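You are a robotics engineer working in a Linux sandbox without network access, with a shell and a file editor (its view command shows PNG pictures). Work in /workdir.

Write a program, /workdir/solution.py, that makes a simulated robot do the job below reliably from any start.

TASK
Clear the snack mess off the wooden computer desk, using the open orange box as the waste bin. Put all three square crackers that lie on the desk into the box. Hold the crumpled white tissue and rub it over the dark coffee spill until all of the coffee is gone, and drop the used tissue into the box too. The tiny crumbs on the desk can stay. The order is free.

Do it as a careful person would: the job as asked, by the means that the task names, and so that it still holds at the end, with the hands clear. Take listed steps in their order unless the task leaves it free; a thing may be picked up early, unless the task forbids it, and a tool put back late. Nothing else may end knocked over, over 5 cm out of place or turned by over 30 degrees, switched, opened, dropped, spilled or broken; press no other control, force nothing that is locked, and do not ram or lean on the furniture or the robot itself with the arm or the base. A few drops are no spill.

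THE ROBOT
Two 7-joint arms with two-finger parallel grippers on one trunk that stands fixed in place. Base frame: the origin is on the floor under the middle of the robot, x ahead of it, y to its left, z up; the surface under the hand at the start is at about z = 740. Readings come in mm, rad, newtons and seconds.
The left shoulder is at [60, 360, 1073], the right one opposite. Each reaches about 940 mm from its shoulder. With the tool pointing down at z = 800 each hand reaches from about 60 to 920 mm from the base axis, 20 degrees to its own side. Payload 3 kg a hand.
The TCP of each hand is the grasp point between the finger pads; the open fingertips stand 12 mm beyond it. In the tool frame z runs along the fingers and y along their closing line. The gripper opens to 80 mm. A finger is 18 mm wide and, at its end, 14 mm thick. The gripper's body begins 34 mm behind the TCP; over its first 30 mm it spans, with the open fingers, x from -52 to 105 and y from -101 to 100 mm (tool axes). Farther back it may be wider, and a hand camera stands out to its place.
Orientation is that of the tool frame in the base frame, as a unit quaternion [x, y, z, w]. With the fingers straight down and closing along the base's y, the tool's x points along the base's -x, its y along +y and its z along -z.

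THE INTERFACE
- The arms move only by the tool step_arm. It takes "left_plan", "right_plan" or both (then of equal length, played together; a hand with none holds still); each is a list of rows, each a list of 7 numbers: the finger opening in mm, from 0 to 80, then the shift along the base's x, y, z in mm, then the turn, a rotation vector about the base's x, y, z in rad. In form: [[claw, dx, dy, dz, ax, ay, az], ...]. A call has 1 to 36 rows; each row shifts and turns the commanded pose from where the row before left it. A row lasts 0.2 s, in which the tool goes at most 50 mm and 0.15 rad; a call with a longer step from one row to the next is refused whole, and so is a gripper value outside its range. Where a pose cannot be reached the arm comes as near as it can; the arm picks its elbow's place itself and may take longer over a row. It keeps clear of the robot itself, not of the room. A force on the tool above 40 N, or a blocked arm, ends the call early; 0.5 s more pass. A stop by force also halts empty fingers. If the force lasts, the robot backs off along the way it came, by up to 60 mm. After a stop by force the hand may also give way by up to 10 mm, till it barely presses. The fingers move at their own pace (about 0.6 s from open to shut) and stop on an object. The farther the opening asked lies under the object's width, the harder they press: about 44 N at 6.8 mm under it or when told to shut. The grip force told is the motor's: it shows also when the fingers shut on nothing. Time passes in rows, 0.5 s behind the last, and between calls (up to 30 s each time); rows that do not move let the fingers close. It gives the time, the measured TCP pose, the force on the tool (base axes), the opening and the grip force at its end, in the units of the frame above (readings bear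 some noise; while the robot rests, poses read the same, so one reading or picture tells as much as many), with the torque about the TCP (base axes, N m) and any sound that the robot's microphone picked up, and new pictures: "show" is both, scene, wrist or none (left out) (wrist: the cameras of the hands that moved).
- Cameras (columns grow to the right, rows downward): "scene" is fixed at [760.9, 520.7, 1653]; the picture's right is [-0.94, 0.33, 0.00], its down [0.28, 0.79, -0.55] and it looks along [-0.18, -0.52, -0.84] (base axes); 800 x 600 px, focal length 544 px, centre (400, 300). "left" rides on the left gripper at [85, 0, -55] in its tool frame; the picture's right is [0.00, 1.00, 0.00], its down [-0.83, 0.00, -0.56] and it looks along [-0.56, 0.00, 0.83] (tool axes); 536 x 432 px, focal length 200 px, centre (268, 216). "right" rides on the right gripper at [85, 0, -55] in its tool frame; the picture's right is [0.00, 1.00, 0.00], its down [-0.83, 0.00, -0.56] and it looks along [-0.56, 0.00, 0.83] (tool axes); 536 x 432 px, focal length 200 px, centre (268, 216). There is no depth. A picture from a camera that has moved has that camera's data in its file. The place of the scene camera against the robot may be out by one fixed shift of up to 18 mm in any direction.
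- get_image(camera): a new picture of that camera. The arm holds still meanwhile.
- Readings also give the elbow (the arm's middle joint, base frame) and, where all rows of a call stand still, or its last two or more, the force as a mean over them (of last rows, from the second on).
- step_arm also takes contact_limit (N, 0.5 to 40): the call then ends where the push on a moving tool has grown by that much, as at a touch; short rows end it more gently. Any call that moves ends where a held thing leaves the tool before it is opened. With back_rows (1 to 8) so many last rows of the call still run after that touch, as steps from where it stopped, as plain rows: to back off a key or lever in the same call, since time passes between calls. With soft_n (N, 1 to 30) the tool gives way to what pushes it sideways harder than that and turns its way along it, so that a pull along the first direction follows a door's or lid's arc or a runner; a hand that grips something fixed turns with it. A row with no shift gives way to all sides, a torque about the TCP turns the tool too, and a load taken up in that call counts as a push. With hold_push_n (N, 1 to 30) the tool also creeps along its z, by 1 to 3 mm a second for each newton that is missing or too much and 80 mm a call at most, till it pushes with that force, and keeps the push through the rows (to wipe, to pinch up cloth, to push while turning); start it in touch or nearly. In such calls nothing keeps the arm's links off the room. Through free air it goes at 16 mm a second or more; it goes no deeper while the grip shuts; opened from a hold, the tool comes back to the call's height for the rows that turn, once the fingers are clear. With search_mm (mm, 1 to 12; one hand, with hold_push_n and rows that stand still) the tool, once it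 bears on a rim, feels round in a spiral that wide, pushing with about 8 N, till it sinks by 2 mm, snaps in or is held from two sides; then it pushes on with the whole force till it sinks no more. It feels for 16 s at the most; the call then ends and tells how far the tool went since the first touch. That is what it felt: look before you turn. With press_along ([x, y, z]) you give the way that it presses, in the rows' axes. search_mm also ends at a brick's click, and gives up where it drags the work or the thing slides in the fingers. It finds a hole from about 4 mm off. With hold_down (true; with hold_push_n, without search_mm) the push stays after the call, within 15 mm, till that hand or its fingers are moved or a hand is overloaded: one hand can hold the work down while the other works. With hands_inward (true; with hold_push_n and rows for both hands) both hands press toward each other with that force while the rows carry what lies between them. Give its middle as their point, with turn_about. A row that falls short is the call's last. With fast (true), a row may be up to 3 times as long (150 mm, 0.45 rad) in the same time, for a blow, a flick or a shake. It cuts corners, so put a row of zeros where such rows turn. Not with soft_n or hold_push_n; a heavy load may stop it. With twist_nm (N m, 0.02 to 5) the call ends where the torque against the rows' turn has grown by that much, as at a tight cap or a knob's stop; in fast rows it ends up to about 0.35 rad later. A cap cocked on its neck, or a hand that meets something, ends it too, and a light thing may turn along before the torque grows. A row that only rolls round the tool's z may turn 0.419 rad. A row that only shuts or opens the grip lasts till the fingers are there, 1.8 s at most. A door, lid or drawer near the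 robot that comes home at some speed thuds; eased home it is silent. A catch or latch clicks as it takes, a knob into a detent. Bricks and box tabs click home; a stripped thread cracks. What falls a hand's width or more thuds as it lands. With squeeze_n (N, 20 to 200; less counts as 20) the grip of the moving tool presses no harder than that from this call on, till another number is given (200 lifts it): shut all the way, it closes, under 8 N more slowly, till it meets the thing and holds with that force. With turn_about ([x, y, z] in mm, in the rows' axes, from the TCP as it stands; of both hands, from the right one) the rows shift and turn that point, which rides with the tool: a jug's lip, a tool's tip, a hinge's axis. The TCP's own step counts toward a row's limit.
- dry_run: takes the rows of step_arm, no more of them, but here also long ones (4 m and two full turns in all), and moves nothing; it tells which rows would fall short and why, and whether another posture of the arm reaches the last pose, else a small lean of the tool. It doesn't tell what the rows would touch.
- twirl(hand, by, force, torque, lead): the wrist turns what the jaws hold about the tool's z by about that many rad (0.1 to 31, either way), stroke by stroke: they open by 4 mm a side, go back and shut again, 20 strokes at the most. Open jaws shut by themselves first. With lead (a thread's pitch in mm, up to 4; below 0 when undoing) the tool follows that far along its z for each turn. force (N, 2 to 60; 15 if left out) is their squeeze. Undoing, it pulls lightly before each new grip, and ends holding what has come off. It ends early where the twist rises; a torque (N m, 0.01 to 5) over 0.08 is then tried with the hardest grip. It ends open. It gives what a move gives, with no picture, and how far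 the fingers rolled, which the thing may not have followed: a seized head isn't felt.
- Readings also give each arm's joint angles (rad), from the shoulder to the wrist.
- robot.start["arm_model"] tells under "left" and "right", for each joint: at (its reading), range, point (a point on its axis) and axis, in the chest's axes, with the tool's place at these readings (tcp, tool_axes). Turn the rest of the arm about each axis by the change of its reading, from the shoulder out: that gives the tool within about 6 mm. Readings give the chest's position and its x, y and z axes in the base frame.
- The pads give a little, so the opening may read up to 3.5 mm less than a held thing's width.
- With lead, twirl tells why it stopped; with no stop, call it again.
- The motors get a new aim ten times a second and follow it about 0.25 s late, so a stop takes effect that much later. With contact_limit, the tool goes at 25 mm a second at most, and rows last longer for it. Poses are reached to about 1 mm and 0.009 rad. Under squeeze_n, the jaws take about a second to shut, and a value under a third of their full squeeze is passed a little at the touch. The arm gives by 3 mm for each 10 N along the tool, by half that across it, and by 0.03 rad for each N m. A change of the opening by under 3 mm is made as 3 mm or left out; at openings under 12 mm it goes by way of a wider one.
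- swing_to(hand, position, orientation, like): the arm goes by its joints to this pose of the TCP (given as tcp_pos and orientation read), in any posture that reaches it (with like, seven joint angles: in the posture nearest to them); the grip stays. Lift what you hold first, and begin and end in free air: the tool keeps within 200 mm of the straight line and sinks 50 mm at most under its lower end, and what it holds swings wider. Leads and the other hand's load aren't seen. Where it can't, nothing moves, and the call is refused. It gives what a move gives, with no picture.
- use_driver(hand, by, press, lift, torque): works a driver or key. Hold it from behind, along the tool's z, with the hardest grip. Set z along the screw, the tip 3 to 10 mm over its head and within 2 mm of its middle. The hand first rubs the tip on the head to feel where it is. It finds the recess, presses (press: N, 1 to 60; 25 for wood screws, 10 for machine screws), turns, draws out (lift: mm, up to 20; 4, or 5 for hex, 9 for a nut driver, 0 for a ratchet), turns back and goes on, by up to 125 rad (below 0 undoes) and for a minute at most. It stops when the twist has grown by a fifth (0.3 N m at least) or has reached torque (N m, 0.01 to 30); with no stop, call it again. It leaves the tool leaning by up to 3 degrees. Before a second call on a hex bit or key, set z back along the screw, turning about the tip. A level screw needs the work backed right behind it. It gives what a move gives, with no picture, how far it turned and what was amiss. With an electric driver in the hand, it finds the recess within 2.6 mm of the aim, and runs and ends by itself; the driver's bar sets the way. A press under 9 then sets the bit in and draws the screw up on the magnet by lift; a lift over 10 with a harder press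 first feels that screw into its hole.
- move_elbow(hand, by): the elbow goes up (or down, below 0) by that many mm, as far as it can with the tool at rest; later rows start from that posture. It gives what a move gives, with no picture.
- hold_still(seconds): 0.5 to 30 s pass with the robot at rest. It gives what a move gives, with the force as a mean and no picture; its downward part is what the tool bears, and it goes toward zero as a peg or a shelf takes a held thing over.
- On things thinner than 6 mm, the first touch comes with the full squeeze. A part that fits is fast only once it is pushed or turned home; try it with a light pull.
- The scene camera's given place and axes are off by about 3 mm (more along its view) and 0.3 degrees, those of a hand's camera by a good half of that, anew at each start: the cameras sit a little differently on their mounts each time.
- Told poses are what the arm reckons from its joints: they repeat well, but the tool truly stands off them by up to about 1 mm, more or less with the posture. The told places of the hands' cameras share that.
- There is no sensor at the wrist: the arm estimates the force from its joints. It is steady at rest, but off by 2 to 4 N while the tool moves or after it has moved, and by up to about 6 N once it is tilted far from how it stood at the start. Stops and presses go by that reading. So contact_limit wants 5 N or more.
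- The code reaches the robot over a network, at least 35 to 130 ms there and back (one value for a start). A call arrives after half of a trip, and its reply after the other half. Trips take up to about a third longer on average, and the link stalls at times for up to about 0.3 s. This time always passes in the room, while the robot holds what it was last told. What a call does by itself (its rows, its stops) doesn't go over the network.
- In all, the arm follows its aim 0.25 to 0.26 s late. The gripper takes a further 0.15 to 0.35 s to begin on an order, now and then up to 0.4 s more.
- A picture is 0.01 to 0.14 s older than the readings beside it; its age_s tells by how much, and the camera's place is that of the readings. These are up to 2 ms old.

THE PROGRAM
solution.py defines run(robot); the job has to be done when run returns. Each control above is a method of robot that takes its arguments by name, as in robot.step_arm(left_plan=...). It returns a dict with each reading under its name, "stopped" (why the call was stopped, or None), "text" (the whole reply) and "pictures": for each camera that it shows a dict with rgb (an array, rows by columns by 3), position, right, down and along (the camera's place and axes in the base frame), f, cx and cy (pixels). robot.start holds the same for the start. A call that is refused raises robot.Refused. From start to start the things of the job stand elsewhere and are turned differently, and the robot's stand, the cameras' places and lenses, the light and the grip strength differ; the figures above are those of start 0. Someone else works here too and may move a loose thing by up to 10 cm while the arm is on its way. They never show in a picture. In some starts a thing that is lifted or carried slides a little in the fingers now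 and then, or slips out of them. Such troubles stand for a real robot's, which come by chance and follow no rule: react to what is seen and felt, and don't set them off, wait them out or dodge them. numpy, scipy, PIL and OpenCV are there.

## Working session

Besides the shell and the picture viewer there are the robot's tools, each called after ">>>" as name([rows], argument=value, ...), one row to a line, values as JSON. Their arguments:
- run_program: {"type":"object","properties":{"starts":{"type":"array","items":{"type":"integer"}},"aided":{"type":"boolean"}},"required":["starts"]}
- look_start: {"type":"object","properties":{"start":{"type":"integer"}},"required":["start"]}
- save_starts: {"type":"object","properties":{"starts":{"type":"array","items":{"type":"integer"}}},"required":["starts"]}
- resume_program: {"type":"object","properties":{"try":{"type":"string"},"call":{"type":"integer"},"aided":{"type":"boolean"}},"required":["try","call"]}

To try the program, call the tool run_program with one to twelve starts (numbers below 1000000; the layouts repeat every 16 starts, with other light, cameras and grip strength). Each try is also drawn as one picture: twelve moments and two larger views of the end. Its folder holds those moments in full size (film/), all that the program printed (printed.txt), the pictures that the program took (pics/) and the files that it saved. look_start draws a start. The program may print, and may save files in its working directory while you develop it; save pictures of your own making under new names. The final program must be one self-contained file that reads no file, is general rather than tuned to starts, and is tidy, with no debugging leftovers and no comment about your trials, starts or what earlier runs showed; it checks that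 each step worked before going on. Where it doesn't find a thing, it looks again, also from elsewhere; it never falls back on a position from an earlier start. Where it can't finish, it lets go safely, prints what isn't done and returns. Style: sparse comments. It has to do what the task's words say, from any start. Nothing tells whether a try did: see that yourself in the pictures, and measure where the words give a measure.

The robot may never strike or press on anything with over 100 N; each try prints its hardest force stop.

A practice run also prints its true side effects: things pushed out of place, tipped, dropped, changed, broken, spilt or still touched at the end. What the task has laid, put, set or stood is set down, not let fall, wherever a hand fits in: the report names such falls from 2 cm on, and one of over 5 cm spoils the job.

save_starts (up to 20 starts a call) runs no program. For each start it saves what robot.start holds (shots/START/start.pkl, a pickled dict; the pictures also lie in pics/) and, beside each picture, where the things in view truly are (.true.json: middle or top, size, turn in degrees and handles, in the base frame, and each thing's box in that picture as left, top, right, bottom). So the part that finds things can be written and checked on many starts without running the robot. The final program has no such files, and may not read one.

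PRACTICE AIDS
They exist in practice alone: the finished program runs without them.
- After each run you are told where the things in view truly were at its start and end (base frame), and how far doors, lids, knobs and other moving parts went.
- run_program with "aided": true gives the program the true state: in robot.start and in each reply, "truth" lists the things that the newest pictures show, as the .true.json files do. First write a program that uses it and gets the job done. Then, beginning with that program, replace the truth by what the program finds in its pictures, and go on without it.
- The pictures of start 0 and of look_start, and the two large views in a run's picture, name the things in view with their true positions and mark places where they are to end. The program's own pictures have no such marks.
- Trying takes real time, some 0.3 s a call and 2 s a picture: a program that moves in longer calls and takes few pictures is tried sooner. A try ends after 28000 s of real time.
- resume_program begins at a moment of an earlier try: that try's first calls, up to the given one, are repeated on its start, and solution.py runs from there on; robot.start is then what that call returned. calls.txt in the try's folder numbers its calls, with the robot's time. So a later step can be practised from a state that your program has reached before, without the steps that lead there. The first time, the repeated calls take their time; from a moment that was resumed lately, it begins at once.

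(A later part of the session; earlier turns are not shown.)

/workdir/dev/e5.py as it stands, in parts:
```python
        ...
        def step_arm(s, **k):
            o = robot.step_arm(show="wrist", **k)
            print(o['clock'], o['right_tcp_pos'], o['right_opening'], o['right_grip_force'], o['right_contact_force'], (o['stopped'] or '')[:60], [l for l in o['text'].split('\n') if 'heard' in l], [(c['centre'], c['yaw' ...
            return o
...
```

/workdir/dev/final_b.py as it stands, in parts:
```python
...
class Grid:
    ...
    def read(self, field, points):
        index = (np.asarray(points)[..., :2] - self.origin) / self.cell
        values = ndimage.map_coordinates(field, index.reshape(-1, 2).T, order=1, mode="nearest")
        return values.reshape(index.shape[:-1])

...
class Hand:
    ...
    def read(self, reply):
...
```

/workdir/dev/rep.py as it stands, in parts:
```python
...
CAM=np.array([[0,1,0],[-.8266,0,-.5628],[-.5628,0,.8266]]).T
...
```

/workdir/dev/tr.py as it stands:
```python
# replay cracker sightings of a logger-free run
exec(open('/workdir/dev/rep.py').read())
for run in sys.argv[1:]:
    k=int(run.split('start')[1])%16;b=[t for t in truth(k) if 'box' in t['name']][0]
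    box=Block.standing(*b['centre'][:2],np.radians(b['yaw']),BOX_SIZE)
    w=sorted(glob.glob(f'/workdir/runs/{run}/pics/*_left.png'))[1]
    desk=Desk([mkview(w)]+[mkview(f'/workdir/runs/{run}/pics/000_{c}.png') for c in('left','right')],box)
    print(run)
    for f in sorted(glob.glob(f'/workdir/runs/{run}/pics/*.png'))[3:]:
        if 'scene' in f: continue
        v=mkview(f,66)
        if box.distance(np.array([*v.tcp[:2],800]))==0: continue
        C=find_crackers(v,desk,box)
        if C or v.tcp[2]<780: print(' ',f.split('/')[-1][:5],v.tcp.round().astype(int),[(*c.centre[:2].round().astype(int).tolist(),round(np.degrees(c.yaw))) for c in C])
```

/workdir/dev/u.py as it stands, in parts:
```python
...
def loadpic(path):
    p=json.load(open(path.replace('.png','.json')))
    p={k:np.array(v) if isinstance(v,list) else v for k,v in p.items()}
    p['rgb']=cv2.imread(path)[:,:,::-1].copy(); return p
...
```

View /tmp/a.png

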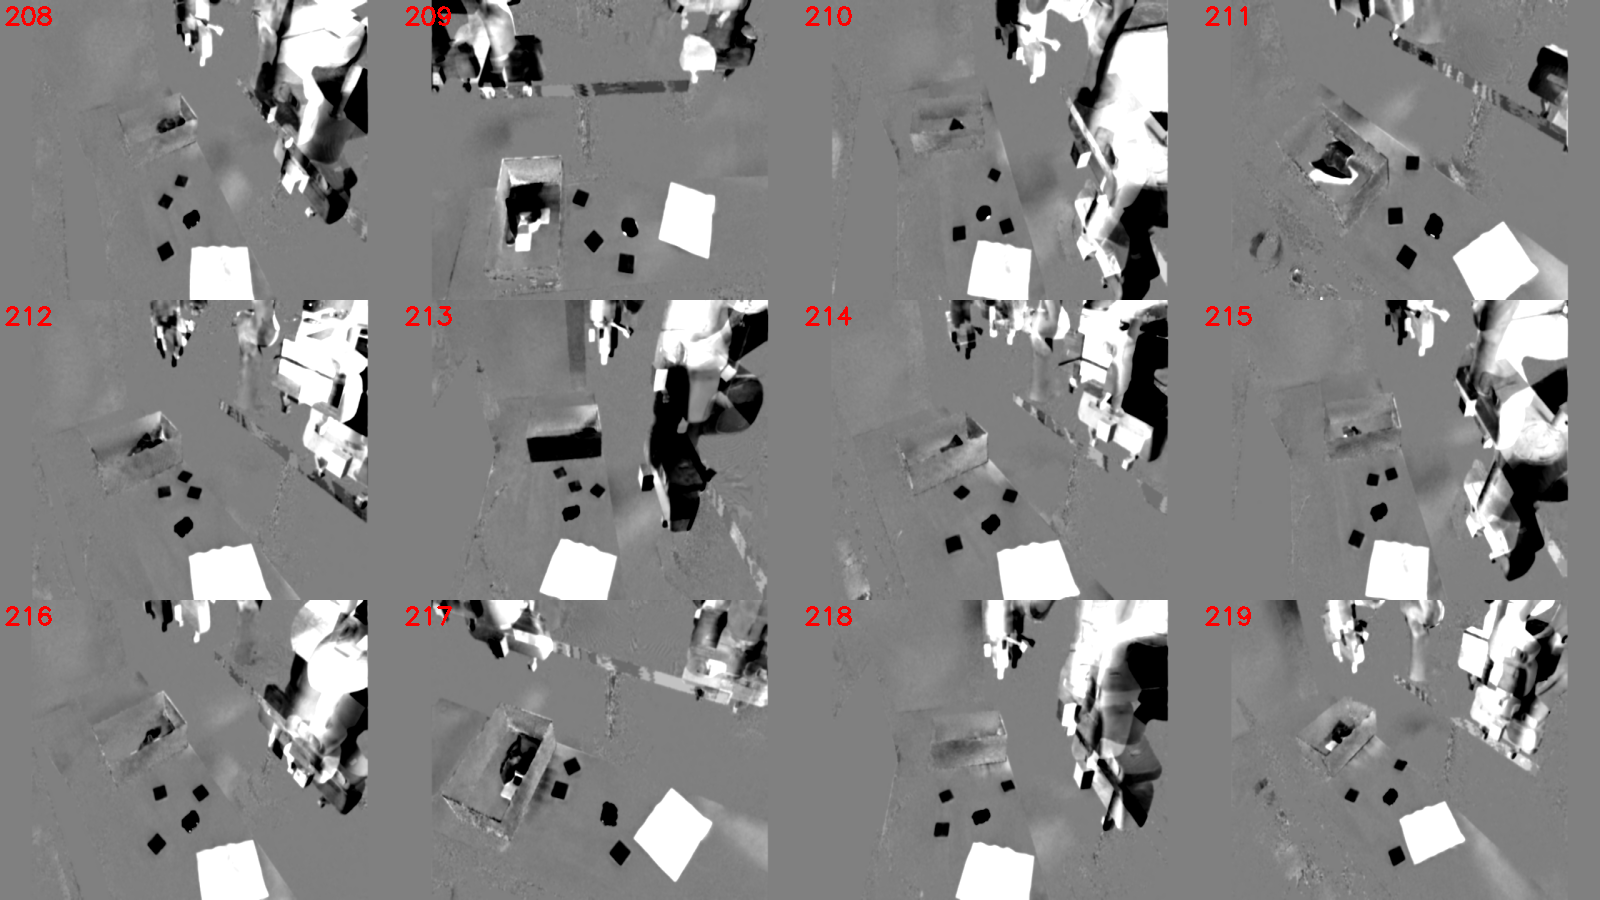

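```bash
cd /workdir && (python3 dev/t_see.py 0 24 > /tmp/s1 & python3 dev/t_see.py 24 48 > /tmp/s2; wait); cat /tmp/s1 /tmp/s2 | python3 -c "
import sys,re
L=sys.stdin.read().splitlines()
print(len(L),'starts; coffee (left,scene):',[re.findall(r'cof (\S+)',l) for l in L if '--' in re.findall(r'cof (\S+)',l) or any(x!='--' and int(x)>35 for x in re.findall(r'cof (\S+)',l))])
print('false crackers',sum('FALSE' in l for l in L))"; cmp solution.py dev/final_b.py && echo same
```

```text
48 starts; coffee (left,scene): []
false crackers 0
same
```

>>> run_program(starts=[220,221,222,223,224,225,226,227,229,231,234,235])

```text
start 220: the program ran to its end; ended at 396 s after 187 calls; force stops 0; side effects: none; picture: runs/027_start220/film.png
truly, at the start (base frame, mm): cracker middle [845.0, 75.0, 744.0], turned 93.0 degrees; shoe box middle [772.0, -297.0, 798.0], turned 7.0 degrees; cracker middle [631.0, -81.0, 744.0], turned -16.0 degrees; cracker middle [624.0, 40.0, 744.0], turned 163.0 degrees; crumpled tissue middle [716.0, 282.0, 745.0], its own corners [[599.0, 251.0, 742.0], [775.0, 178.0, 741.0], [835.0, 314.0, 740.0], [656.0, 386.0, 747.0]], 98% lying open
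truly, at the end (base frame, mm): cracker middle [812.0, -319.0, 748.0], turned 7.0 degrees; shoe box middle [772.0, -297.0, 798.0], turned 7.0 degrees; cracker middle [740.0, -328.0, 748.0], turned 97.0 degrees; crumpled tissue middle [734.0, -278.0, 762.0], its own corners [[653.0, -302.0, 755.0], [791.0, -337.0, 753.0], [762.0, -205.0, 794.0], [718.0, -252.0, 806.0]], 39% lying open; white laptop lid middle [745.0, -540.0, 754.0], turned to -0.0 degrees (shut 0.0, open 110.0); white laptop middle [750.0, -540.0, 745.0], turned 180.0 degrees
truly, parts that move: white laptop lid turns from 0 (shut) to 110 (open) degrees: -0 at the start, -0 to -0 on the way, -0 at the end; monitor power key slides from 0 (shut) to 2 (open) mm: -0 at the start, -0 to -0 on the way, -0 at the end; black laptop power key slides from 0 (shut) to 2 (open) mm: -0 at the start, -0 to -0 on the way, -0 at the end; black laptop lid turns from 0 (shut) to 110 (open) degrees: 94 at the start, 94 to 94 on the way, 94 at the end
Trying again: the cracker is not where it was.

start 221: the program ran to its end; ended at 354 s after 160 calls; force stops 0; side effects: none; picture: runs/027_start221/film.png
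truly, at the start (base frame, mm): cracker middle [656.0, 13.0, 744.0], turned 15.0 degrees; shoe box middle [755.0, -200.0, 798.0], turned 0.0 degrees; cracker middle [777.0, 39.0, 744.0], turned 41.0 degrees; cracker middle [867.0, 175.0, 744.0], turned -65.0 degrees; crumpled tissue middle [716.0, 332.0, 745.0], its own corners [[599.0, 301.0, 742.0], [775.0, 228.0, 741.0], [835.0, 364.0, 740.0], [656.0, 436.0, 747.0]], 98% lying open
truly, at the end (base frame, mm): cracker middle [718.0, -174.0, 748.0], turned 0.0 degrees; shoe box middle [755.0, -200.0, 798.0], turned 0.0 degrees; cracker middle [792.0, -179.0, 748.0], turned 90.0 degrees; cracker middle [718.0, -228.0, 748.0], turned 180.0 degrees; crumpled tissue middle [719.0, -236.0, 760.0], its own corners [[634.0, -226.0, 756.0], [729.0, -292.0, 800.0], [778.0, -206.0, 744.0], [748.0, -176.0, 792.0]], 42% lying open; white laptop lid middle [745.0, -490.0, 754.0], turned to -0.0 degrees (shut 0.0, open 110.0); white laptop middle [750.0, -490.0, 745.0], turned 180.0 degrees
truly, parts that move: white laptop lid turns from 0 (shut) to 110 (open) degrees: -0 at the start, -0 to -0 on the way, -0 at the end; monitor power key slides from 0 (shut) to 2 (open) mm: -0 at the start, -0 to -0 on the way, -0 at the end; black laptop lid turns from 0 (shut) to 110 (open) degrees: 94 at the start, 94 to 94 on the way, 94 at the end; black laptop power key slides from 0 (shut) to 2 (open) mm: -0 at the start, -0 to -0 on the way, -0 at the end

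start 222: the program ran to its end; ended at 345 s after 159 calls; force stops 0; side effects: none; picture: runs/027_start222/film.png
truly, at the start (base frame, mm): cracker middle [655.0, 91.0, 744.0], turned 169.0 degrees; shoe box middle [795.0, -207.0, 798.0], turned -83.0 degrees; cracker middle [620.0, -33.0, 744.0], turned -144.0 degrees; cracker middle [854.0, 230.0, 744.0], turned -162.0 degrees; crumpled tissue middle [716.0, 332.0, 745.0], its own corners [[599.0, 301.0, 742.0], [775.0, 228.0, 741.0], [835.0, 364.0, 740.0], [656.0, 436.0, 747.0]], 98% lying open
truly, at the end (base frame, mm): cracker middle [826.0, -236.0, 748.0], turned -173.0 degrees; shoe box middle [795.0, -207.0, 798.0], turned -83.0 degrees; cracker middle [815.0, -165.0, 748.0], turned -84.0 degrees; cracker middle [770.0, -244.0, 748.0], turned 7.0 degrees; crumpled tissue middle [777.0, -262.0, 760.0], its own corners [[799.0, -329.0, 759.0], [857.0, -270.0, 749.0], [771.0, -207.0, 757.0], [714.0, -261.0, 806.0]], 38% lying open; white laptop lid middle [745.0, -490.0, 754.0], turned to -0.0 degrees (shut 0.0, open 110.0); white laptop middle [750.0, -490.0, 745.0], turned 180.0 degrees
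truly, parts that move: white laptop lid turns from 0 (shut) to 110 (open) degrees: -0 at the start, -0 to -0 on the way, -0 at the end; monitor power key slides from 0 (shut) to 2 (open) mm: -0 at the start, -0 to -0 on the way, -0 at the end; black laptop lid turns from 0 (shut) to 110 (open) degrees: 94 at the start, 94 to 94 on the way, 94 at the end; black laptop power key slides from 0 (shut) to 2 (open) mm: -0 at the start, -0 to -0 on the way, -0 at the end

start 223: the program ran to its end; ended at 500 s after 246 calls; force stops 0; side effects: none; picture: runs/027_start223/film.png
truly, at the start (base frame, mm): cracker middle [865.0, 20.0, 744.0], turned 41.0 degrees; shoe box middle [801.0, -223.0, 798.0], turned 92.0 degrees; cracker middle [778.0, -21.0, 744.0], turned 179.0 degrees; cracker middle [880.0, 134.0, 744.0], turned 63.0 degrees; crumpled tissue middle [716.0, 282.0, 745.0], its own corners [[599.0, 251.0, 742.0], [775.0, 178.0, 741.0], [835.0, 314.0, 740.0], [656.0, 386.0, 747.0]], 98% lying open
truly, at the end (base frame, mm): cracker middle [830.0, -259.0, 748.0], turned 93.0 degrees; shoe box middle [801.0, -223.0, 798.0], turned 92.0 degrees; cracker middle [972.0, 105.0, 744.0], turned 57.0 degrees; crumpled tissue middle [818.0, -261.0, 762.0], its own corners [[785.0, -205.0, 765.0], [752.0, -246.0, 782.0], [837.0, -333.0, 770.0], [881.0, -254.0, 799.0]], 33% lying open; white laptop lid middle [745.0, -540.0, 754.0], turned to -0.0 degrees (shut 0.0, open 110.0); white laptop middle [750.0, -540.0, 745.0], turned 180.0 degrees
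truly, parts that move: monitor power key slides from 0 (shut) to 2 (open) mm: -0 at the start, -0 to -0 on the way, -0 at the end; white laptop lid turns from 0 (shut) to 110 (open) degrees: -0 at the start, -0 to -0 on the way, -0 at the end; black laptop lid turns from 0 (shut) to 110 (open) degrees: 94 at the start, 94 to 94 on the way, 94 at the end; black laptop power key slides from 0 (shut) to 2 (open) mm: -0 at the start, -0 to -0 on the way, -0 at the end
Trying again: the cracker is not where it was.
Trying again: the right hand lost what it held.
Trying again: a cracker is out of reach.
Trying again: a cracker is out of reach.
Trying again: a cracker is out of reach.
Trying again: a cracker is out of reach.
Trying again: a cracker is out of reach.
Trying again: a cracker is out of reach.
Trying again: a cracker is out of reach.
Trying again: a cracker is out of reach.
Not done: not all three crackers were seen in the box.

start 224: the program ran to its end; ended at 351 s after 174 calls; force stops 0; side effects: none; picture: runs/027_start224/film.png
truly, at the start (base frame, mm): cracker middle [724.0, 36.0, 744.0], turned 141.0 degrees; shoe box middle [744.0, -210.0, 798.0], turned 5.0 degrees; cracker middle [810.0, 91.0, 744.0], turned -141.0 degrees; cracker middle [861.0, 253.0, 744.0], turned 98.0 degrees; crumpled tissue middle [716.0, 382.0, 745.0], its own corners [[599.0, 351.0, 742.0], [775.0, 278.0, 741.0], [835.0, 414.0, 740.0], [656.0, 486.0, 747.0]], 98% lying open; white laptop lid middle [745.0, -440.0, 754.0], turned to -0.0 degrees (shut 0.0, open 110.0); white laptop middle [750.0, -440.0, 745.0], turned 180.0 degrees
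truly, at the end (base frame, mm): cracker middle [710.0, -239.0, 748.0], turned 95.0 degrees; shoe box middle [744.0, -210.0, 798.0], turned 5.0 degrees; cracker middle [706.0, -186.0, 748.0], turned -85.0 degrees; cracker middle [774.0, -183.0, 748.0], turned -176.0 degrees; crumpled tissue middle [705.0, -235.0, 762.0], its own corners [[628.0, -227.0, 748.0], [683.0, -301.0, 744.0], [761.0, -221.0, 754.0], [729.0, -227.0, 796.0]], 29% lying open; white laptop lid middle [745.0, -440.0, 754.0], turned to -0.0 degrees (shut 0.0, open 110.0); white laptop middle [750.0, -440.0, 745.0], turned 180.0 degrees
truly, parts that move: white laptop lid turns from 0 (shut) to 110 (open) degrees: -0 at the start, -0 to -0 on the way, -0 at the end; monitor power key slides from 0 (shut) to 2 (open) mm: -0 at the start, -0 to -0 on the way, -0 at the end; black laptop lid turns from 0 (shut) to 110 (open) degrees: 94 at the start, 94 to 94 on the way, 94 at the end; black laptop power key slides from 0 (shut) to 2 (open) mm: -0 at the start, -0 to -0 on the way, -0 at the end
Trying again: the right hand lost what it held.

start 225: the program ran to its end; ended at 475 s after 223 calls; force stops 1, the hardest at 40 N; side effects: none; picture: runs/027_start225/film.png
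truly, at the start (base frame, mm): cracker middle [690.0, -15.0, 744.0], turned -113.0 degrees; shoe box middle [782.0, -165.0, 798.0], turned 1.0 degrees; cracker middle [825.0, 25.0, 744.0], turned -47.0 degrees; cracker middle [888.0, 119.0, 744.0], turned 80.0 degrees; crumpled tissue middle [766.0, 332.0, 745.0], its own corners [[649.0, 301.0, 742.0], [825.0, 228.0, 741.0], [885.0, 364.0, 740.0], [706.0, 436.0, 747.0]], 98% lying open
truly, at the end (base frame, mm): cracker middle [746.0, -192.0, 748.0], turned 91.0 degrees; shoe box middle [782.0, -165.0, 798.0], turned 1.0 degrees; cracker middle [821.0, -188.0, 748.0], turned 1.0 degrees; crumpled tissue middle [743.0, -145.0, 763.0], its own corners [[683.0, -205.0, 773.0], [794.0, -201.0, 760.0], [804.0, -119.0, 769.0], [725.0, -88.0, 800.0]], 36% lying open; white laptop lid middle [795.0, -490.0, 754.0], turned to -0.0 degrees (shut 0.0, open 110.0); white laptop middle [800.0, -490.0, 745.0], turned 180.0 degrees
truly, parts that move: white laptop lid turns from 0 (shut) to 110 (open) degrees: -0 at the start, -0 to -0 on the way, -0 at the end; monitor power key slides from 0 (shut) to 2 (open) mm: -0 at the start, -0 to -0 on the way, -0 at the end; black laptop power key slides from 0 (shut) to 2 (open) mm: -0 at the start, -0 to -0 on the way, -0 at the end; black laptop lid turns from 0 (shut) to 110 (open) degrees: 94 at the start, 94 to 94 on the way, 94 at the end
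Trying again: the cracker is not where it was.

start 226: the program ran to its end; ended at 355 s after 161 calls; force stops 0; side effects: none; picture: runs/027_start226/film.png
truly, at the start (base frame, mm): cracker middle [664.0, -44.0, 744.0], turned 141.0 degrees; shoe box middle [818.0, -298.0, 798.0], turned 173.0 degrees; cracker middle [837.0, 140.0, 744.0], turned -7.0 degrees; cracker middle [664.0, 159.0, 744.0], turned -175.0 degrees; crumpled tissue middle [716.0, 282.0, 745.0], its own corners [[599.0, 251.0, 742.0], [775.0, 178.0, 741.0], [835.0, 314.0, 740.0], [656.0, 386.0, 747.0]], 98% lying open
truly, at the end (base frame, mm): shoe box middle [818.0, -298.0, 798.0], turned 173.0 degrees; cracker middle [787.0, -269.0, 757.0], turned 83.0 degrees; crumpled tissue middle [783.0, -327.0, 763.0], its own corners [[716.0, -317.0, 763.0], [762.0, -384.0, 792.0], [839.0, -310.0, 744.0], [794.0, -329.0, 793.0]], 26% lying open; white laptop lid middle [745.0, -540.0, 754.0], turned to -0.0 degrees (shut 0.0, open 110.0); white laptop middle [750.0, -540.0, 745.0], turned 180.0 degrees
truly, parts that move: monitor power key slides from 0 (shut) to 2 (open) mm: -0 at the start, -0 to -0 on the way, -0 at the end; white laptop lid turns from 0 (shut) to 110 (open) degrees: -0 at the start, -0 to -0 on the way, -0 at the end; black laptop lid turns from 0 (shut) to 110 (open) degrees: 94 at the start, 94 to 94 on the way, 94 at the end; black laptop power key slides from 0 (shut) to 2 (open) mm: -0 at the start, -0 to -0 on the way, -0 at the end

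start 227: the program ran to its end; ended at 394 s after 171 calls; force stops 1, the hardest at 40 N; side effects: none; picture: runs/027_start227/film.png
truly, at the start (base frame, mm): cracker middle [623.0, -31.0, 744.0], turned -56.0 degrees; shoe box middle [814.0, -212.0, 798.0], turned 87.0 degrees; cracker middle [793.0, 28.0, 744.0], turned 131.0 degrees; cracker middle [858.0, 122.0, 744.0], turned -86.0 degrees; crumpled tissue middle [716.0, 332.0, 745.0], its own corners [[599.0, 301.0, 742.0], [775.0, 228.0, 741.0], [835.0, 364.0, 740.0], [656.0, 436.0, 747.0]], 98% lying open
truly, at the end (base frame, mm): shoe box middle [814.0, -212.0, 798.0], turned 87.0 degrees; cracker middle [786.0, -248.0, 757.0], turned -98.0 degrees; cracker middle [793.0, -176.0, 748.0], turned 87.0 degrees; crumpled tissue middle [798.0, -252.0, 771.0], its own corners [[766.0, -324.0, 765.0], [861.0, -260.0, 773.0], [758.0, -195.0, 755.0], [781.0, -240.0, 799.0]], 33% lying open; white laptop lid middle [745.0, -490.0, 754.0], turned to -0.0 degrees (shut 0.0, open 110.0); white laptop middle [750.0, -490.0, 745.0], turned 180.0 degrees
truly, parts that move: white laptop lid turns from 0 (shut) to 110 (open) degrees: -0 at the start, -0 to -0 on the way, -0 at the end; monitor power key slides from 0 (shut) to 2 (open) mm: -0 at the start, -0 to -0 on the way, -0 at the end; black laptop power key slides from 0 (shut) to 2 (open) mm: -0 at the start, -0 to -0 on the way, -0 at the end; black laptop lid turns from 0 (shut) to 110 (open) degrees: 94 at the start, 94 to 94 on the way, 94 at the end
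Trying again: the cracker is not where it was.

start 229: the program ran to its end; ended at 356 s after 157 calls; force stops 0; side effects: none; picture: runs/027_start229/film.png
truly, at the start (base frame, mm): cracker middle [722.0, 87.0, 744.0], turned -164.0 degrees; shoe box middle [755.0, -150.0, 798.0], turned 0.0 degrees; cracker middle [635.0, 115.0, 744.0], turned -46.0 degrees; cracker middle [783.0, 16.0, 744.0], turned -156.0 degrees; crumpled tissue middle [716.0, 382.0, 745.0], its own corners [[599.0, 351.0, 742.0], [775.0, 278.0, 741.0], [835.0, 414.0, 740.0], [656.0, 486.0, 747.0]], 98% lying open
truly, at the end (base frame, mm): cracker middle [791.0, -127.0, 748.0], turned -90.0 degrees; shoe box middle [755.0, -150.0, 798.0], turned 0.0 degrees; crumpled tissue middle [724.0, -122.0, 771.0], its own corners [[765.0, -144.0, 747.0], [729.0, -77.0, 811.0], [680.0, -159.0, 756.0], [725.0, -169.0, 816.0]], 28% lying open; white laptop lid middle [745.0, -440.0, 754.0], turned to -0.0 degrees (shut 0.0, open 110.0); white laptop middle [750.0, -440.0, 745.0], turned 180.0 degrees
truly, parts that move: white laptop lid turns from 0 (shut) to 110 (open) degrees: -0 at the start, -0 to -0 on the way, -0 at the end; monitor power key slides from 0 (shut) to 2 (open) mm: -0 at the start, -0 to -0 on the way, -0 at the end; black laptop power key slides from 0 (shut) to 2 (open) mm: -0 at the start, -0 to -0 on the way, -0 at the end; black laptop lid turns from 0 (shut) to 110 (open) degrees: 94 at the start, 94 to 94 on the way, 94 at the end

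start 231: the program ran to its end; ended at 346 s after 158 calls; force stops 0; side effects: none; picture: runs/027_start231/film.png
truly, at the start (base frame, mm): cracker middle [660.0, 16.0, 744.0], turned 4.0 degrees; shoe box middle [736.0, -196.0, 798.0], turned -4.0 degrees; cracker middle [738.0, 18.0, 744.0], turned 64.0 degrees; cracker middle [837.0, 206.0, 744.0], turned -126.0 degrees; crumpled tissue middle [716.0, 332.0, 745.0], its own corners [[599.0, 301.0, 742.0], [775.0, 228.0, 741.0], [835.0, 364.0, 740.0], [656.0, 436.0, 747.0]], 98% lying open
truly, at the end (base frame, mm): cracker middle [704.0, -165.0, 748.0], turned -4.0 degrees; shoe box middle [736.0, -196.0, 798.0], turned -4.0 degrees; cracker middle [776.0, -177.0, 748.0], turned 178.0 degrees; cracker middle [776.0, -175.0, 757.0], turned -4.0 degrees; crumpled tissue middle [781.0, -187.0, 763.0], its own corners [[723.0, -276.0, 767.0], [855.0, -198.0, 745.0], [781.0, -107.0, 782.0], [728.0, -155.0, 770.0]], 41% lying open; white laptop lid middle [745.0, -490.0, 754.0], turned to -0.0 degrees (shut 0.0, open 110.0); white laptop middle [750.0, -490.0, 745.0], turned 180.0 degrees
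truly, parts that move: white laptop lid turns from 0 (shut) to 110 (open) degrees: -0 at the start, -0 to -0 on the way, -0 at the end; monitor power key slides from 0 (shut) to 2 (open) mm: -0 at the start, -0 to -0 on the way, -0 at the end; black laptop lid turns from 0 (shut) to 110 (open) degrees: 94 at the start, 94 to 94 on the way, 94 at the end; black laptop power key slides from 0 (shut) to 2 (open) mm: -0 at the start, -0 to -0 on the way, -0 at the end

start 234: the program ran to its end; ended at 401 s after 195 calls; force stops 0; side effects: none; picture: runs/027_start234/film.png
truly, at the start (base frame, mm): cracker middle [860.0, 38.0, 744.0], turned 109.0 degrees; shoe box middle [755.0, -200.0, 798.0], turned 0.0 degrees; cracker middle [622.0, 31.0, 744.0], turned -171.0 degrees; cracker middle [874.0, 169.0, 744.0], turned -98.0 degrees; crumpled tissue middle [716.0, 332.0, 745.0], its own corners [[599.0, 301.0, 742.0], [775.0, 228.0, 741.0], [835.0, 364.0, 740.0], [656.0, 436.0, 747.0]], 98% lying open
truly, at the end (base frame, mm): cracker middle [793.0, -177.0, 748.0], turned 179.0 degrees; shoe box middle [755.0, -200.0, 798.0], turned 0.0 degrees; cracker middle [721.0, -177.0, 748.0], turned -90.0 degrees; crumpled tissue middle [719.0, -231.0, 760.0], its own corners [[647.0, -221.0, 748.0], [704.0, -282.0, 747.0], [785.0, -217.0, 744.0], [703.0, -152.0, 781.0]], 38% lying open; white laptop lid middle [745.0, -490.0, 754.0], turned to -0.0 degrees (shut 0.0, open 110.0); white laptop middle [750.0, -490.0, 745.0], turned 180.0 degrees
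truly, parts that move: white laptop lid turns from 0 (shut) to 110 (open) degrees: -0 at the start, -0 to -0 on the way, -0 at the end; monitor power key slides from 0 (shut) to 2 (open) mm: -0 at the start, -0 to -0 on the way, -0 at the end; black laptop power key slides from 0 (shut) to 2 (open) mm: -0 at the start, -0 to -0 on the way, -0 at the end; black laptop lid turns from 0 (shut) to 110 (open) degrees: 94 at the start, 94 to 94 on the way, 94 at the end
Trying again: the cracker is not where it was.

start 235: the program ran to its end; ended at 447 s after 212 calls; force stops 0; side effects: none; picture: runs/027_start235/film.png
truly, at the start (base frame, mm): cracker middle [616.0, 64.0, 744.0], turned 111.0 degrees; shoe box middle [740.0, -216.0, 798.0], turned 13.0 degrees; cracker middle [851.0, 32.0, 744.0], turned -66.0 degrees; cracker middle [861.0, 308.0, 744.0], turned -19.0 degrees; crumpled tissue middle [716.0, 332.0, 745.0], its own corners [[599.0, 301.0, 742.0], [775.0, 228.0, 741.0], [835.0, 364.0, 740.0], [656.0, 436.0, 747.0]], 98% lying open
truly, at the end (base frame, mm): cracker middle [702.0, -202.0, 748.0], turned -166.0 degrees; shoe box middle [740.0, -216.0, 798.0], turned 13.0 degrees; cracker middle [781.0, -230.0, 748.0], turned -167.0 degrees; cracker middle [710.0, -248.0, 748.0], turned -77.0 degrees; crumpled tissue middle [691.0, -192.0, 764.0], its own corners [[642.0, -243.0, 756.0], [708.0, -255.0, 769.0], [748.0, -191.0, 748.0], [669.0, -146.0, 822.0]], 33% lying open; white laptop lid middle [745.0, -490.0, 754.0], turned to -0.0 degrees (shut 0.0, open 110.0); white laptop middle [750.0, -490.0, 745.0], turned 180.0 degrees
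truly, parts that move: white laptop lid turns from 0 (shut) to 110 (open) degrees: -0 at the start, -0 to -0 on the way, -0 at the end; monitor power key slides from 0 (shut) to 2 (open) mm: -0 at the start, -0 to -0 on the way, -0 at the end; black laptop lid turns from 0 (shut) to 110 (open) degrees: 94 at the start, 94 to 94 on the way, 94 at the end; black laptop power key slides from 0 (shut) to 2 (open) mm: -0 at the start, -0 to -0 on the way, -0 at the end
Trying again: the cracker is not where it was.
Trying again: the right hand lost what it held.
Trying again: the tissue has moved.
```

View /workdir/runs/027_start223/film.png

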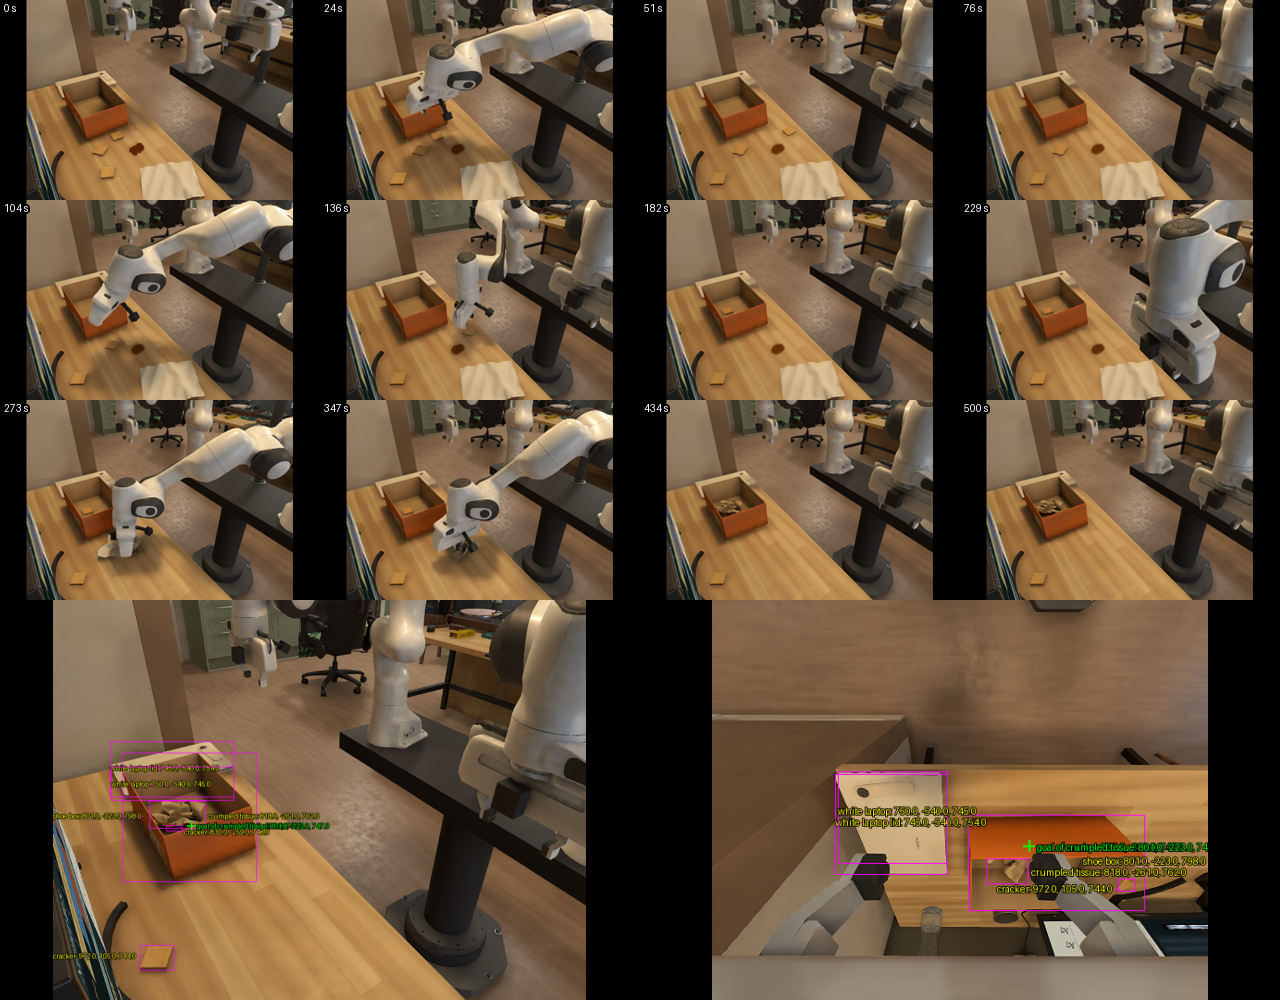

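```bash
cd /workdir && python3 dev/tr.py 027_start223 | head -24; cat > solution.py <<'EOF'
def run(robot):
    s = robot.start
    def go(rows, **k):
        return robot.step_arm(left_plan=[[66.0, 0, 0, float(d), 0, 0, 0] for d in rows], **k)
    def to(z, r):
        for _ in range(2):
            r = go([z - r["left_tcp_pos"][2]])
        return r
    r = s
    for step, limit in ((1.5, 6), (0.8, 6), (0.4, 6), (0.8, 5)):
        out = []
        for i in range(6):
            r = to(760.0 + 0.3 * i, r)
            n = int((r["left_tcp_pos"][2] - 751.9) / step) + 1
            r = go([-step] * n, contact_limit=limit)
            out.append(((r["stopped"] or "none")[15:18], "40N" if "passed" in (r["stopped"] or "") else "t", r["left_tcp_pos"][2], r["left_contact_force"][2]))
        print(step, limit, out)
    r = to(757.0, r)
    out = []
    for i in range(12):
        r = go([-0.4, 0, 0])
        out.append((r["left_tcp_pos"][2], r["left_contact_force"], (r["stopped"] or "")[28:60]))
        if r["stopped"]:
            break
    print(out)
    go([20, 20])
EOF
```

```text
027_start223
  007_l [ 669  220 1019] [(864, 22, 42), (778, -19, 0), (879, 136, 63)]
  010_l [874 139 894] [(879, 137, 63), (779, -18, -1), (865, 23, 42)]
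  012_l [873 140 804] [(892, 132, 63), (866, 23, 41)]
  014_l [887 135 770] [(969, 107, 65)]
  017_l [887 136 808] [(865, 23, 42), (971, 107, 59)]
  019_l [887 135 848] [(865, 23, 41), (970, 108, 59)]
  021_l [887 136 888] [(865, 23, 42), (970, 108, 58)]
  025_l [778 -19 895] [(865, 22, 42), (779, -19, 0)]
  027_l [779 -19 803] [(865, 23, 42), (780, -18, 0)]
  029_l [780 -18 769] [(779, -17, -1)]
  041_l [646  35 896] [(649, 31, 7), (864, 23, 43)]
  045_r [648  32 895] [(649, 28, 7), (868, 19, 42), (975, 104, 59)]
  047_r [649  27 806] [(649, 28, 7), (872, 15, 40)]
  050_r [648  28 769] [(651, 28, 7)]
  064_l [874  35 893] [(971, 103, 58), (865, 18, 42), (935, 332, 77)]
  072_l [823  36 891] [(971, 103, 58), (814, 17, 41)]
  075_l [814  16 895] [(815, 22, 42), (971, 107, 58)]
  077_l [815  23 805] [(814, 23, 41)]
  079_l [814  22 769] [(814, 24, 41)]
  092_l [647  36 895] [(651, 33, 36), (969, 108, 64)]
  095_r [649  33 896] [(651, 29, 36), (974, 104, 60)]
  098_r [651  28 806] [(652, 28, 36)]
  100_r [651  28 769] [(652, 28, 37)]
```

>>> resume_program(try="019_start209", call=83)

```text
start 209: the program ran to its end; ended at 276 s after 87 calls; force stops 1, the hardest at 40 N; side effects: none; picture: runs/028_start209/film.png
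truly, at the start (base frame, mm): cracker middle [690.0, -15.0, 744.0], turned -113.0 degrees; shoe box middle [782.0, -165.0, 798.0], turned 1.0 degrees; cracker middle [825.0, 25.0, 744.0], turned -47.0 degrees; cracker middle [888.0, 119.0, 744.0], turned 80.0 degrees; crumpled tissue middle [766.0, 332.0, 745.0], its own corners [[649.0, 301.0, 742.0], [825.0, 228.0, 741.0], [885.0, 364.0, 740.0], [706.0, 436.0, 747.0]], 98% lying open
truly, at the end (base frame, mm): cracker middle [746.0, -188.0, 748.0], turned 90.0 degrees; shoe box middle [782.0, -165.0, 798.0], turned 1.0 degrees; cracker middle [746.0, -139.0, 748.0], turned 0.0 degrees; cracker middle [888.0, 119.0, 744.0], turned 80.0 degrees; crumpled tissue middle [766.0, 332.0, 745.0], its own corners [[649.0, 301.0, 742.0], [825.0, 228.0, 741.0], [885.0, 364.0, 740.0], [706.0, 436.0, 747.0]], 98% lying open; monitor middle [1109.0, 188.0, 943.0], turned -88.0 degrees; monitor cord middle [1227.0, -36.0, 767.0]; white laptop lid middle [795.0, -490.0, 754.0], turned to -0.0 degrees (shut 0.0, open 110.0); white laptop middle [800.0, -490.0, 745.0], turned 180.0 degrees; small grey cup middle [1145.0, -200.0, 765.0], turned 0.0 degrees
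truly, parts that move: white laptop lid turns from 0 (shut) to 110 (open) degrees: -0 at the start, -0 to -0 on the way, -0 at the end
1.5 6 [('5 (', '40N', 754.9, 2.5), ('7 (', 't', 754.9, 3.1), ('6 (', 't', 754.9, 2.5), ('7 (', 't', 755.2, 1.4), ('7 (', 't', 755.2, 1.8), ('7 (', 't', 755.0, 1.3)]
0.8 6 [('11 ', 't', 755.2, 0.7), ('11 ', 't', 755.0, 1.0), ('11 ', 't', 755.0, 1.4), ('13 ', 't', 754.9, 1.3), ('12 ', 't', 754.8, 2.0), ('13 ', 't', 754.9, 1.5)]
0.4 6 [('21 ', 't', 754.9, 2.0), ('23 ', 't', 754.9, 2.1), ('', 't', 755.0, 5.3), ('24 ', 't', 755.1, 1.7), ('24 ', 't', 755.0, 2.8), ('26 ', 't', 755.0, 2.3)]
0.8 5 [('11 ', 't', 755.2, 1.7), ('12 ', 't', 755.0, 2.7), ('10 ', 't', 755.0, 2.1), ('12 ', 't', 755.0, 1.9), ('12 ', 't', 754.9, 2.3), ('13 ', 't', 755.1, 2.2)]
[(756.9, [-0.6, 1.4, 1.3], ''), (756.1, [-0.2, 1.6, 1.9], ''), (756.1, [-0.5, 1.5, 1.7], ''), (755.1, [0.0, 1.0, 2.2], ''), (755.1, [-0.3, 1.0, 2.0], ''), (755.1, [-0.1, 0.9, 1.9], ''), (755.1, [-0.1, 0.8, 4.6], ''), (755.1, [0.1, 1.1, 4.7], ''), (755.1, [-1.4, 1.4, 6.1], ''), (755.1, [-1.5, 1.2, 6.3], ''), (755.1, [-1.3, 1.4, 6.2], ''), (755.1, [-2.4, 1.7, 7.7], '')]
```

```bash
cd /workdir && cat > solution.py <<'EOF'
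def run(robot):
    s = robot.start
    print(s.get("stopped"), s["clock"], s["left_tcp_pos"], s["left_contact_force"], s["right_tcp_pos"], s["right_contact_force"])
EOF
cat > dev/calls.py <<'EOF'
exec(open('/workdir/dev/rep.py').read())
for run in sys.argv[1:]:
    A=[l.split() for l in open(f'/workdir/runs/{run}/calls.txt')]
    P=[f for f in sorted(glob.glob(f'/workdir/runs/{run}/pics/*.png')) if '/000_' not in f]
    print(run);t=0;cur=[]
    for c in A:
        if c[3]=='get_image':
            f=P.pop(0);p=loadpic(f)
            if 'scene' in f: print(' '.join(cur),'| scene');cur=[];continue
            R=np.array([p['right'],p['down'],p['along']]).T@CAM.T;pos=p['position']-R@[85,0,-55]
            print(' '.join(cur),'|',c[0],f.split('_')[-1][0],pos.round().astype(int).tolist(),round(np.degrees(np.arccos(np.clip(-R[2,2],-1,1)))));cur=[]
        else: cur.append(f'{c[0]}:{float(c[1])-t:.1f}')
        t=float(c[1])
EOF
python3 dev/calls.py 027_start225 027_start227 | grep -v "scene" | awk '/027_/ || /, 7[0-9][0-9]\]/ {print; getline; print "     ", $0}' | cut -c1-170
```

```text
027_start225
      1:1.7 2:3.0 | 3 r [786, -163, 992] 0
11:1.5 | 12 l [822, 25, 768] 25
      13:1.5 | 14 l [821, 26, 808] 25
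29:1.6 | 30 r [699, 67, 769] 0
      31:5.4 32:0.8 33:1.8 34:1.7 35:2.8 | 36 r [782, -163, 991] 1
49:1.7 | 50 l [690, -8, 769] 20
      51:5.6 52:0.7 53:2.1 54:0.8 55:1.0 56:4.4 57:1.3 58:1.6 | 59 l [694, 51, 895] 20
65:1.6 | 66 r [693, 45, 770] 10
      67:5.2 68:0.7 69:1.8 70:1.6 71:1.7 | 72 r [782, -163, 993] 0
85:1.7 | 86 l [881, 121, 769] 30
      87:5.4 88:0.7 89:1.8 90:1.0 91:2.1 92:4.5 93:1.4 94:1.3 | 95 l [695, 65, 894] 31
101:2.0 102:0.9 103:1.6 | 104 r [700, 44, 770] 0
      105:1.6 | 106 r [700, 44, 810] 0
117:1.7 | 118 l [699, -15, 769] 20
      119:5.4 120:0.8 121:2.1 122:0.8 123:1.2 124:4.6 125:1.5 126:1.6 | 127 l [694, 51, 895] 20
133:1.6 | 134 r [700, 50, 769] 5
      135:5.5 136:0.7 137:1.8 138:1.5 139:2.8 | 140 r [785, -166, 992] 1
152:1.4 | 153 l [764, 330, 784] 0
      154:4.8 155:1.1 156:5.8 157:1.6 158:1.1 159:3.2 | 160 r [746, 108, 896] 11
207:1.6 | 208 r [721, 87, 785] 10
      209:5.3 210:1.6 211:5.8 212:1.6 213:1.1 214:1.8 | 215 r [781, -164, 991] 0
027_start227
      1:1.5 2:2.9 | 3 r [816, -210, 993] 1
12:1.7 | 13 r [625, -29, 770] 0
      14:5.5 15:0.8 16:1.8 17:1.6 18:2.0 | 19 r [816, -212, 991] 1
32:1.7 | 33 l [858, 122, 769] 25
      34:5.2 35:0.8 36:1.8 37:1.0 38:2.0 39:4.6 40:1.1 41:1.6 | 42 l [680, 65, 894] 24
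48:1.7 | 49 r [683, 63, 771] 5
      50:5.9 51:0.8 52:1.8 53:1.5 54:2.2 | 55 r [813, -210, 990] 0
79:1.8 | 80 r [739, 77, 770] 10
      81:5.7 82:0.8 83:2.0 84:1.6 85:1.2 86:1.6 87:2.2 | 88 r [812, -212, 992] 0
100:1.5 | 101 l [716, 331, 784] 1
      102:4.6 103:1.2 104:5.8 105:1.6 106:1.2 107:3.2 | 108 r [729, 131, 897] 11
155:1.6 | 156 r [703, 79, 786] 0
      157:5.0 158:1.2 159:5.8 160:1.7 161:1.2 162:3.1 | 163 r [816, -213, 991] 0
```

>>> resume_program(try="027_start227", call=34)

```text
start 227: the program ran to its end; ended at 71 s after 0 calls; force stops 0; side effects: none; picture: runs/029_start227/film.png
truly, at the start (base frame, mm): cracker middle [623.0, -31.0, 744.0], turned -56.0 degrees; shoe box middle [814.0, -212.0, 798.0], turned 87.0 degrees; cracker middle [793.0, 28.0, 744.0], turned 131.0 degrees; cracker middle [858.0, 122.0, 744.0], turned -86.0 degrees; crumpled tissue middle [716.0, 332.0, 745.0], its own corners [[599.0, 301.0, 742.0], [775.0, 228.0, 741.0], [835.0, 364.0, 740.0], [656.0, 436.0, 747.0]], 98% lying open
truly, at the end (base frame, mm): cracker middle [790.0, -248.0, 748.0], turned 87.0 degrees; shoe box middle [814.0, -212.0, 798.0], turned 87.0 degrees; cracker middle [793.0, 28.0, 744.0], turned 131.0 degrees; cracker middle [858.0, 122.0, 744.0], turned -86.0 degrees; crumpled tissue middle [716.0, 332.0, 745.0], its own corners [[599.0, 301.0, 742.0], [775.0, 228.0, 741.0], [835.0, 364.0, 740.0], [656.0, 436.0, 747.0]], 98% lying open; black vape middle [934.0, 372.0, 784.0], turned -10.0 degrees; monitor middle [1059.0, 188.0, 943.0], turned -88.0 degrees; monitor cord middle [1177.0, -36.0, 767.0]; white laptop lid middle [745.0, -490.0, 754.0], turned to -0.0 degrees (shut 0.0, open 110.0);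 white laptop middle [750.0, -490.0, 745.0], turned 180.0 degrees; small grey cup middle [1095.0, -200.0, 765.0], turned 0.0 degrees
truly, parts that move: white laptop lid turns from 0 (shut) to 110 (open) degrees: -0 at the start, -0 to -0 on the way, -0 at the end
stopped in row 20 (left hand): the force on the tool changed by as much as was asked; the commanded pose now lies on the row's line, as far along as the tool got 70.6 [858.5, 121.9, 755.1] [-1.4, 0.2, 2.4] [520.0, -398.8, 1019.2] [-0.8, 0.4, 0.9]
```

>>> resume_program(try="027_start225", call=87)

```text
start 225: the program ran to its end; ended at 170 s after 0 calls; force stops 1, the hardest at 40 N; side effects: none; picture: runs/030_start225/film.png
truly, at the start (base frame, mm): cracker middle [690.0, -15.0, 744.0], turned -113.0 degrees; shoe box middle [782.0, -165.0, 798.0], turned 1.0 degrees; cracker middle [825.0, 25.0, 744.0], turned -47.0 degrees; cracker middle [888.0, 119.0, 744.0], turned 80.0 degrees; crumpled tissue middle [766.0, 332.0, 745.0], its own corners [[649.0, 301.0, 742.0], [825.0, 228.0, 741.0], [885.0, 364.0, 740.0], [706.0, 436.0, 747.0]], 98% lying open
truly, at the end (base frame, mm): cracker middle [746.0, -192.0, 748.0], turned 91.0 degrees; shoe box middle [782.0, -165.0, 798.0], turned 1.0 degrees; cracker middle [745.0, -142.0, 748.0], turned 1.0 degrees; cracker middle [888.0, 119.0, 744.0], turned 80.0 degrees; crumpled tissue middle [766.0, 332.0, 745.0], its own corners [[649.0, 301.0, 742.0], [825.0, 228.0, 741.0], [885.0, 364.0, 740.0], [706.0, 436.0, 747.0]], 98% lying open; black vape middle [984.0, 372.0, 784.0], turned -10.0 degrees; monitor middle [1109.0, 188.0, 943.0], turned -88.0 degrees; tied charging lead middle [1136.0, -50.0, 751.0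], turned 86.0 degrees; monitor cord middle [1227.0, -36.0, 767.0]; white laptop lid middle [795.0, -490.0, 754.0], turned to -0.0 degrees (shut 0.0, open 110.0); white laptop middle [800.0, -490.0, 745.0], turned 180.0 degrees; small grey cup middle [1145.0, -200.0, 765.0], turned 0.0 degrees
truly, parts that move: white laptop lid turns from 0 (shut) to 110 (open) degrees: -0 at the start, -0 to -0 on the way, -0 at the end
stopped in row 21 (left hand): the force on the tool changed by as much as was asked; the commanded pose now lies on the row's line, as far along as the tool got 170.0 [881.5, 122.3, 755.3] [-0.5, 0.7, 0.8] [519.7, -400.1, 1020.3] [-1.4, 0.1, 1.1]
```

>>> resume_program(try="027_start225", call=42)

```text
start 225: the program ran to its end; ended at 79 s after 0 calls; force stops 1, the hardest at 40 N; side effects: none; picture: runs/031_start225/film.png
truly, at the start (base frame, mm): cracker middle [690.0, -15.0, 744.0], turned -113.0 degrees; shoe box middle [782.0, -165.0, 798.0], turned 1.0 degrees; cracker middle [825.0, 25.0, 744.0], turned -47.0 degrees; cracker middle [888.0, 119.0, 744.0], turned 80.0 degrees; crumpled tissue middle [766.0, 332.0, 745.0], its own corners [[649.0, 301.0, 742.0], [825.0, 228.0, 741.0], [885.0, 364.0, 740.0], [706.0, 436.0, 747.0]], 98% lying open
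truly, at the end (base frame, mm): cracker middle [690.0, -15.0, 744.0], turned -113.0 degrees; shoe box middle [782.0, -165.0, 798.0], turned 1.0 degrees; cracker middle [745.0, -142.0, 748.0], turned 1.0 degrees; cracker middle [888.0, 119.0, 744.0], turned 80.0 degrees; crumpled tissue middle [766.0, 332.0, 745.0], its own corners [[649.0, 301.0, 742.0], [825.0, 228.0, 741.0], [885.0, 364.0, 740.0], [706.0, 436.0, 747.0]], 98% lying open; monitor power key middle [1092.0, -83.0, 806.0], slid to -0.0 (shut 0.0, open 2.0); white laptop lid middle [795.0, -490.0, 754.0], turned to -0.0 degrees (shut 0.0, open 110.0); white laptop middle [800.0, -490.0, 745.0], turned 180.0 degrees; small grey cup middle [1145.0, -200.0, 765.0], turned 0.0 degrees; tied charging lead middle [1136.0, -50.0, 751.0], turned 86.0 degrees
truly, parts that move: white laptop lid turns from 0 (shut) to 110 (open) degrees: -0 at the start, -0 to -0 on the way, -0 at the end; monitor power key slides from 0 (shut) to 2 (open) mm: -0 at the start, -0 to -0 on the way, -0 at the end
None 79.4 [520.1, 400.1, 1020.0] [-0.9, 0.5, -1.1] [781.1, -164.0, 990.9] [-0.8, -0.9, 0.0]
```

>>> resume_program(try="027_start227", call=81)

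```text
start 227: the program ran to its end; ended at 163 s after 0 calls; force stops 1, the hardest at 40 N; side effects: none; picture: runs/032_start227/film.png
truly, at the start (base frame, mm): cracker middle [623.0, -31.0, 744.0], turned -56.0 degrees; shoe box middle [814.0, -212.0, 798.0], turned 87.0 degrees; cracker middle [793.0, 28.0, 744.0], turned 131.0 degrees; cracker middle [858.0, 122.0, 744.0], turned -86.0 degrees; crumpled tissue middle [716.0, 332.0, 745.0], its own corners [[599.0, 301.0, 742.0], [775.0, 228.0, 741.0], [835.0, 364.0, 740.0], [656.0, 436.0, 747.0]], 98% lying open
truly, at the end (base frame, mm): cracker middle [790.0, -248.0, 748.0], turned 87.0 degrees; shoe box middle [814.0, -212.0, 798.0], turned 87.0 degrees; cracker middle [741.0, 80.0, 744.0], turned 135.0 degrees; cracker middle [793.0, -176.0, 748.0], turned 87.0 degrees; crumpled tissue middle [716.0, 332.0, 745.0], its own corners [[599.0, 301.0, 742.0], [775.0, 228.0, 741.0], [835.0, 364.0, 740.0], [656.0, 436.0, 747.0]], 98% lying open; monitor power key middle [1042.0, -83.0, 806.0], slid to -0.0 (shut 0.0, open 2.0); black vape middle [934.0, 372.0, 784.0], turned -10.0 degrees; tied charging lead middle [1086.0, -50.0, 751.0], turned 86.0 degrees; monitor middle [1059.0, 188.0, 943.0], turned -88.0 degrees
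truly, parts that move: monitor power key slides from 0 (shut) to 2 (open) mm: -0 at the start, -0 to -0 on the way, -0 at the end; white laptop lid turns from 0 (shut) to 110 (open) degrees: -0 at the start, -0 to -0 on the way, -0 at the end; black laptop power key slides from 0 (shut) to 2 (open) mm: -0 at the start, -0 to -0 on the way, -0 at the end
stopped in row 22 (right hand): the force on the tool changed by as much as was asked; the commanded pose now lies on the row's line, as far along as the tool got 162.6 [519.9, 399.6, 1020.9] [-0.7, 0.0, 0.8] [739.2, 77.4, 753.5] [-0.9, -0.8, 0.0]
```

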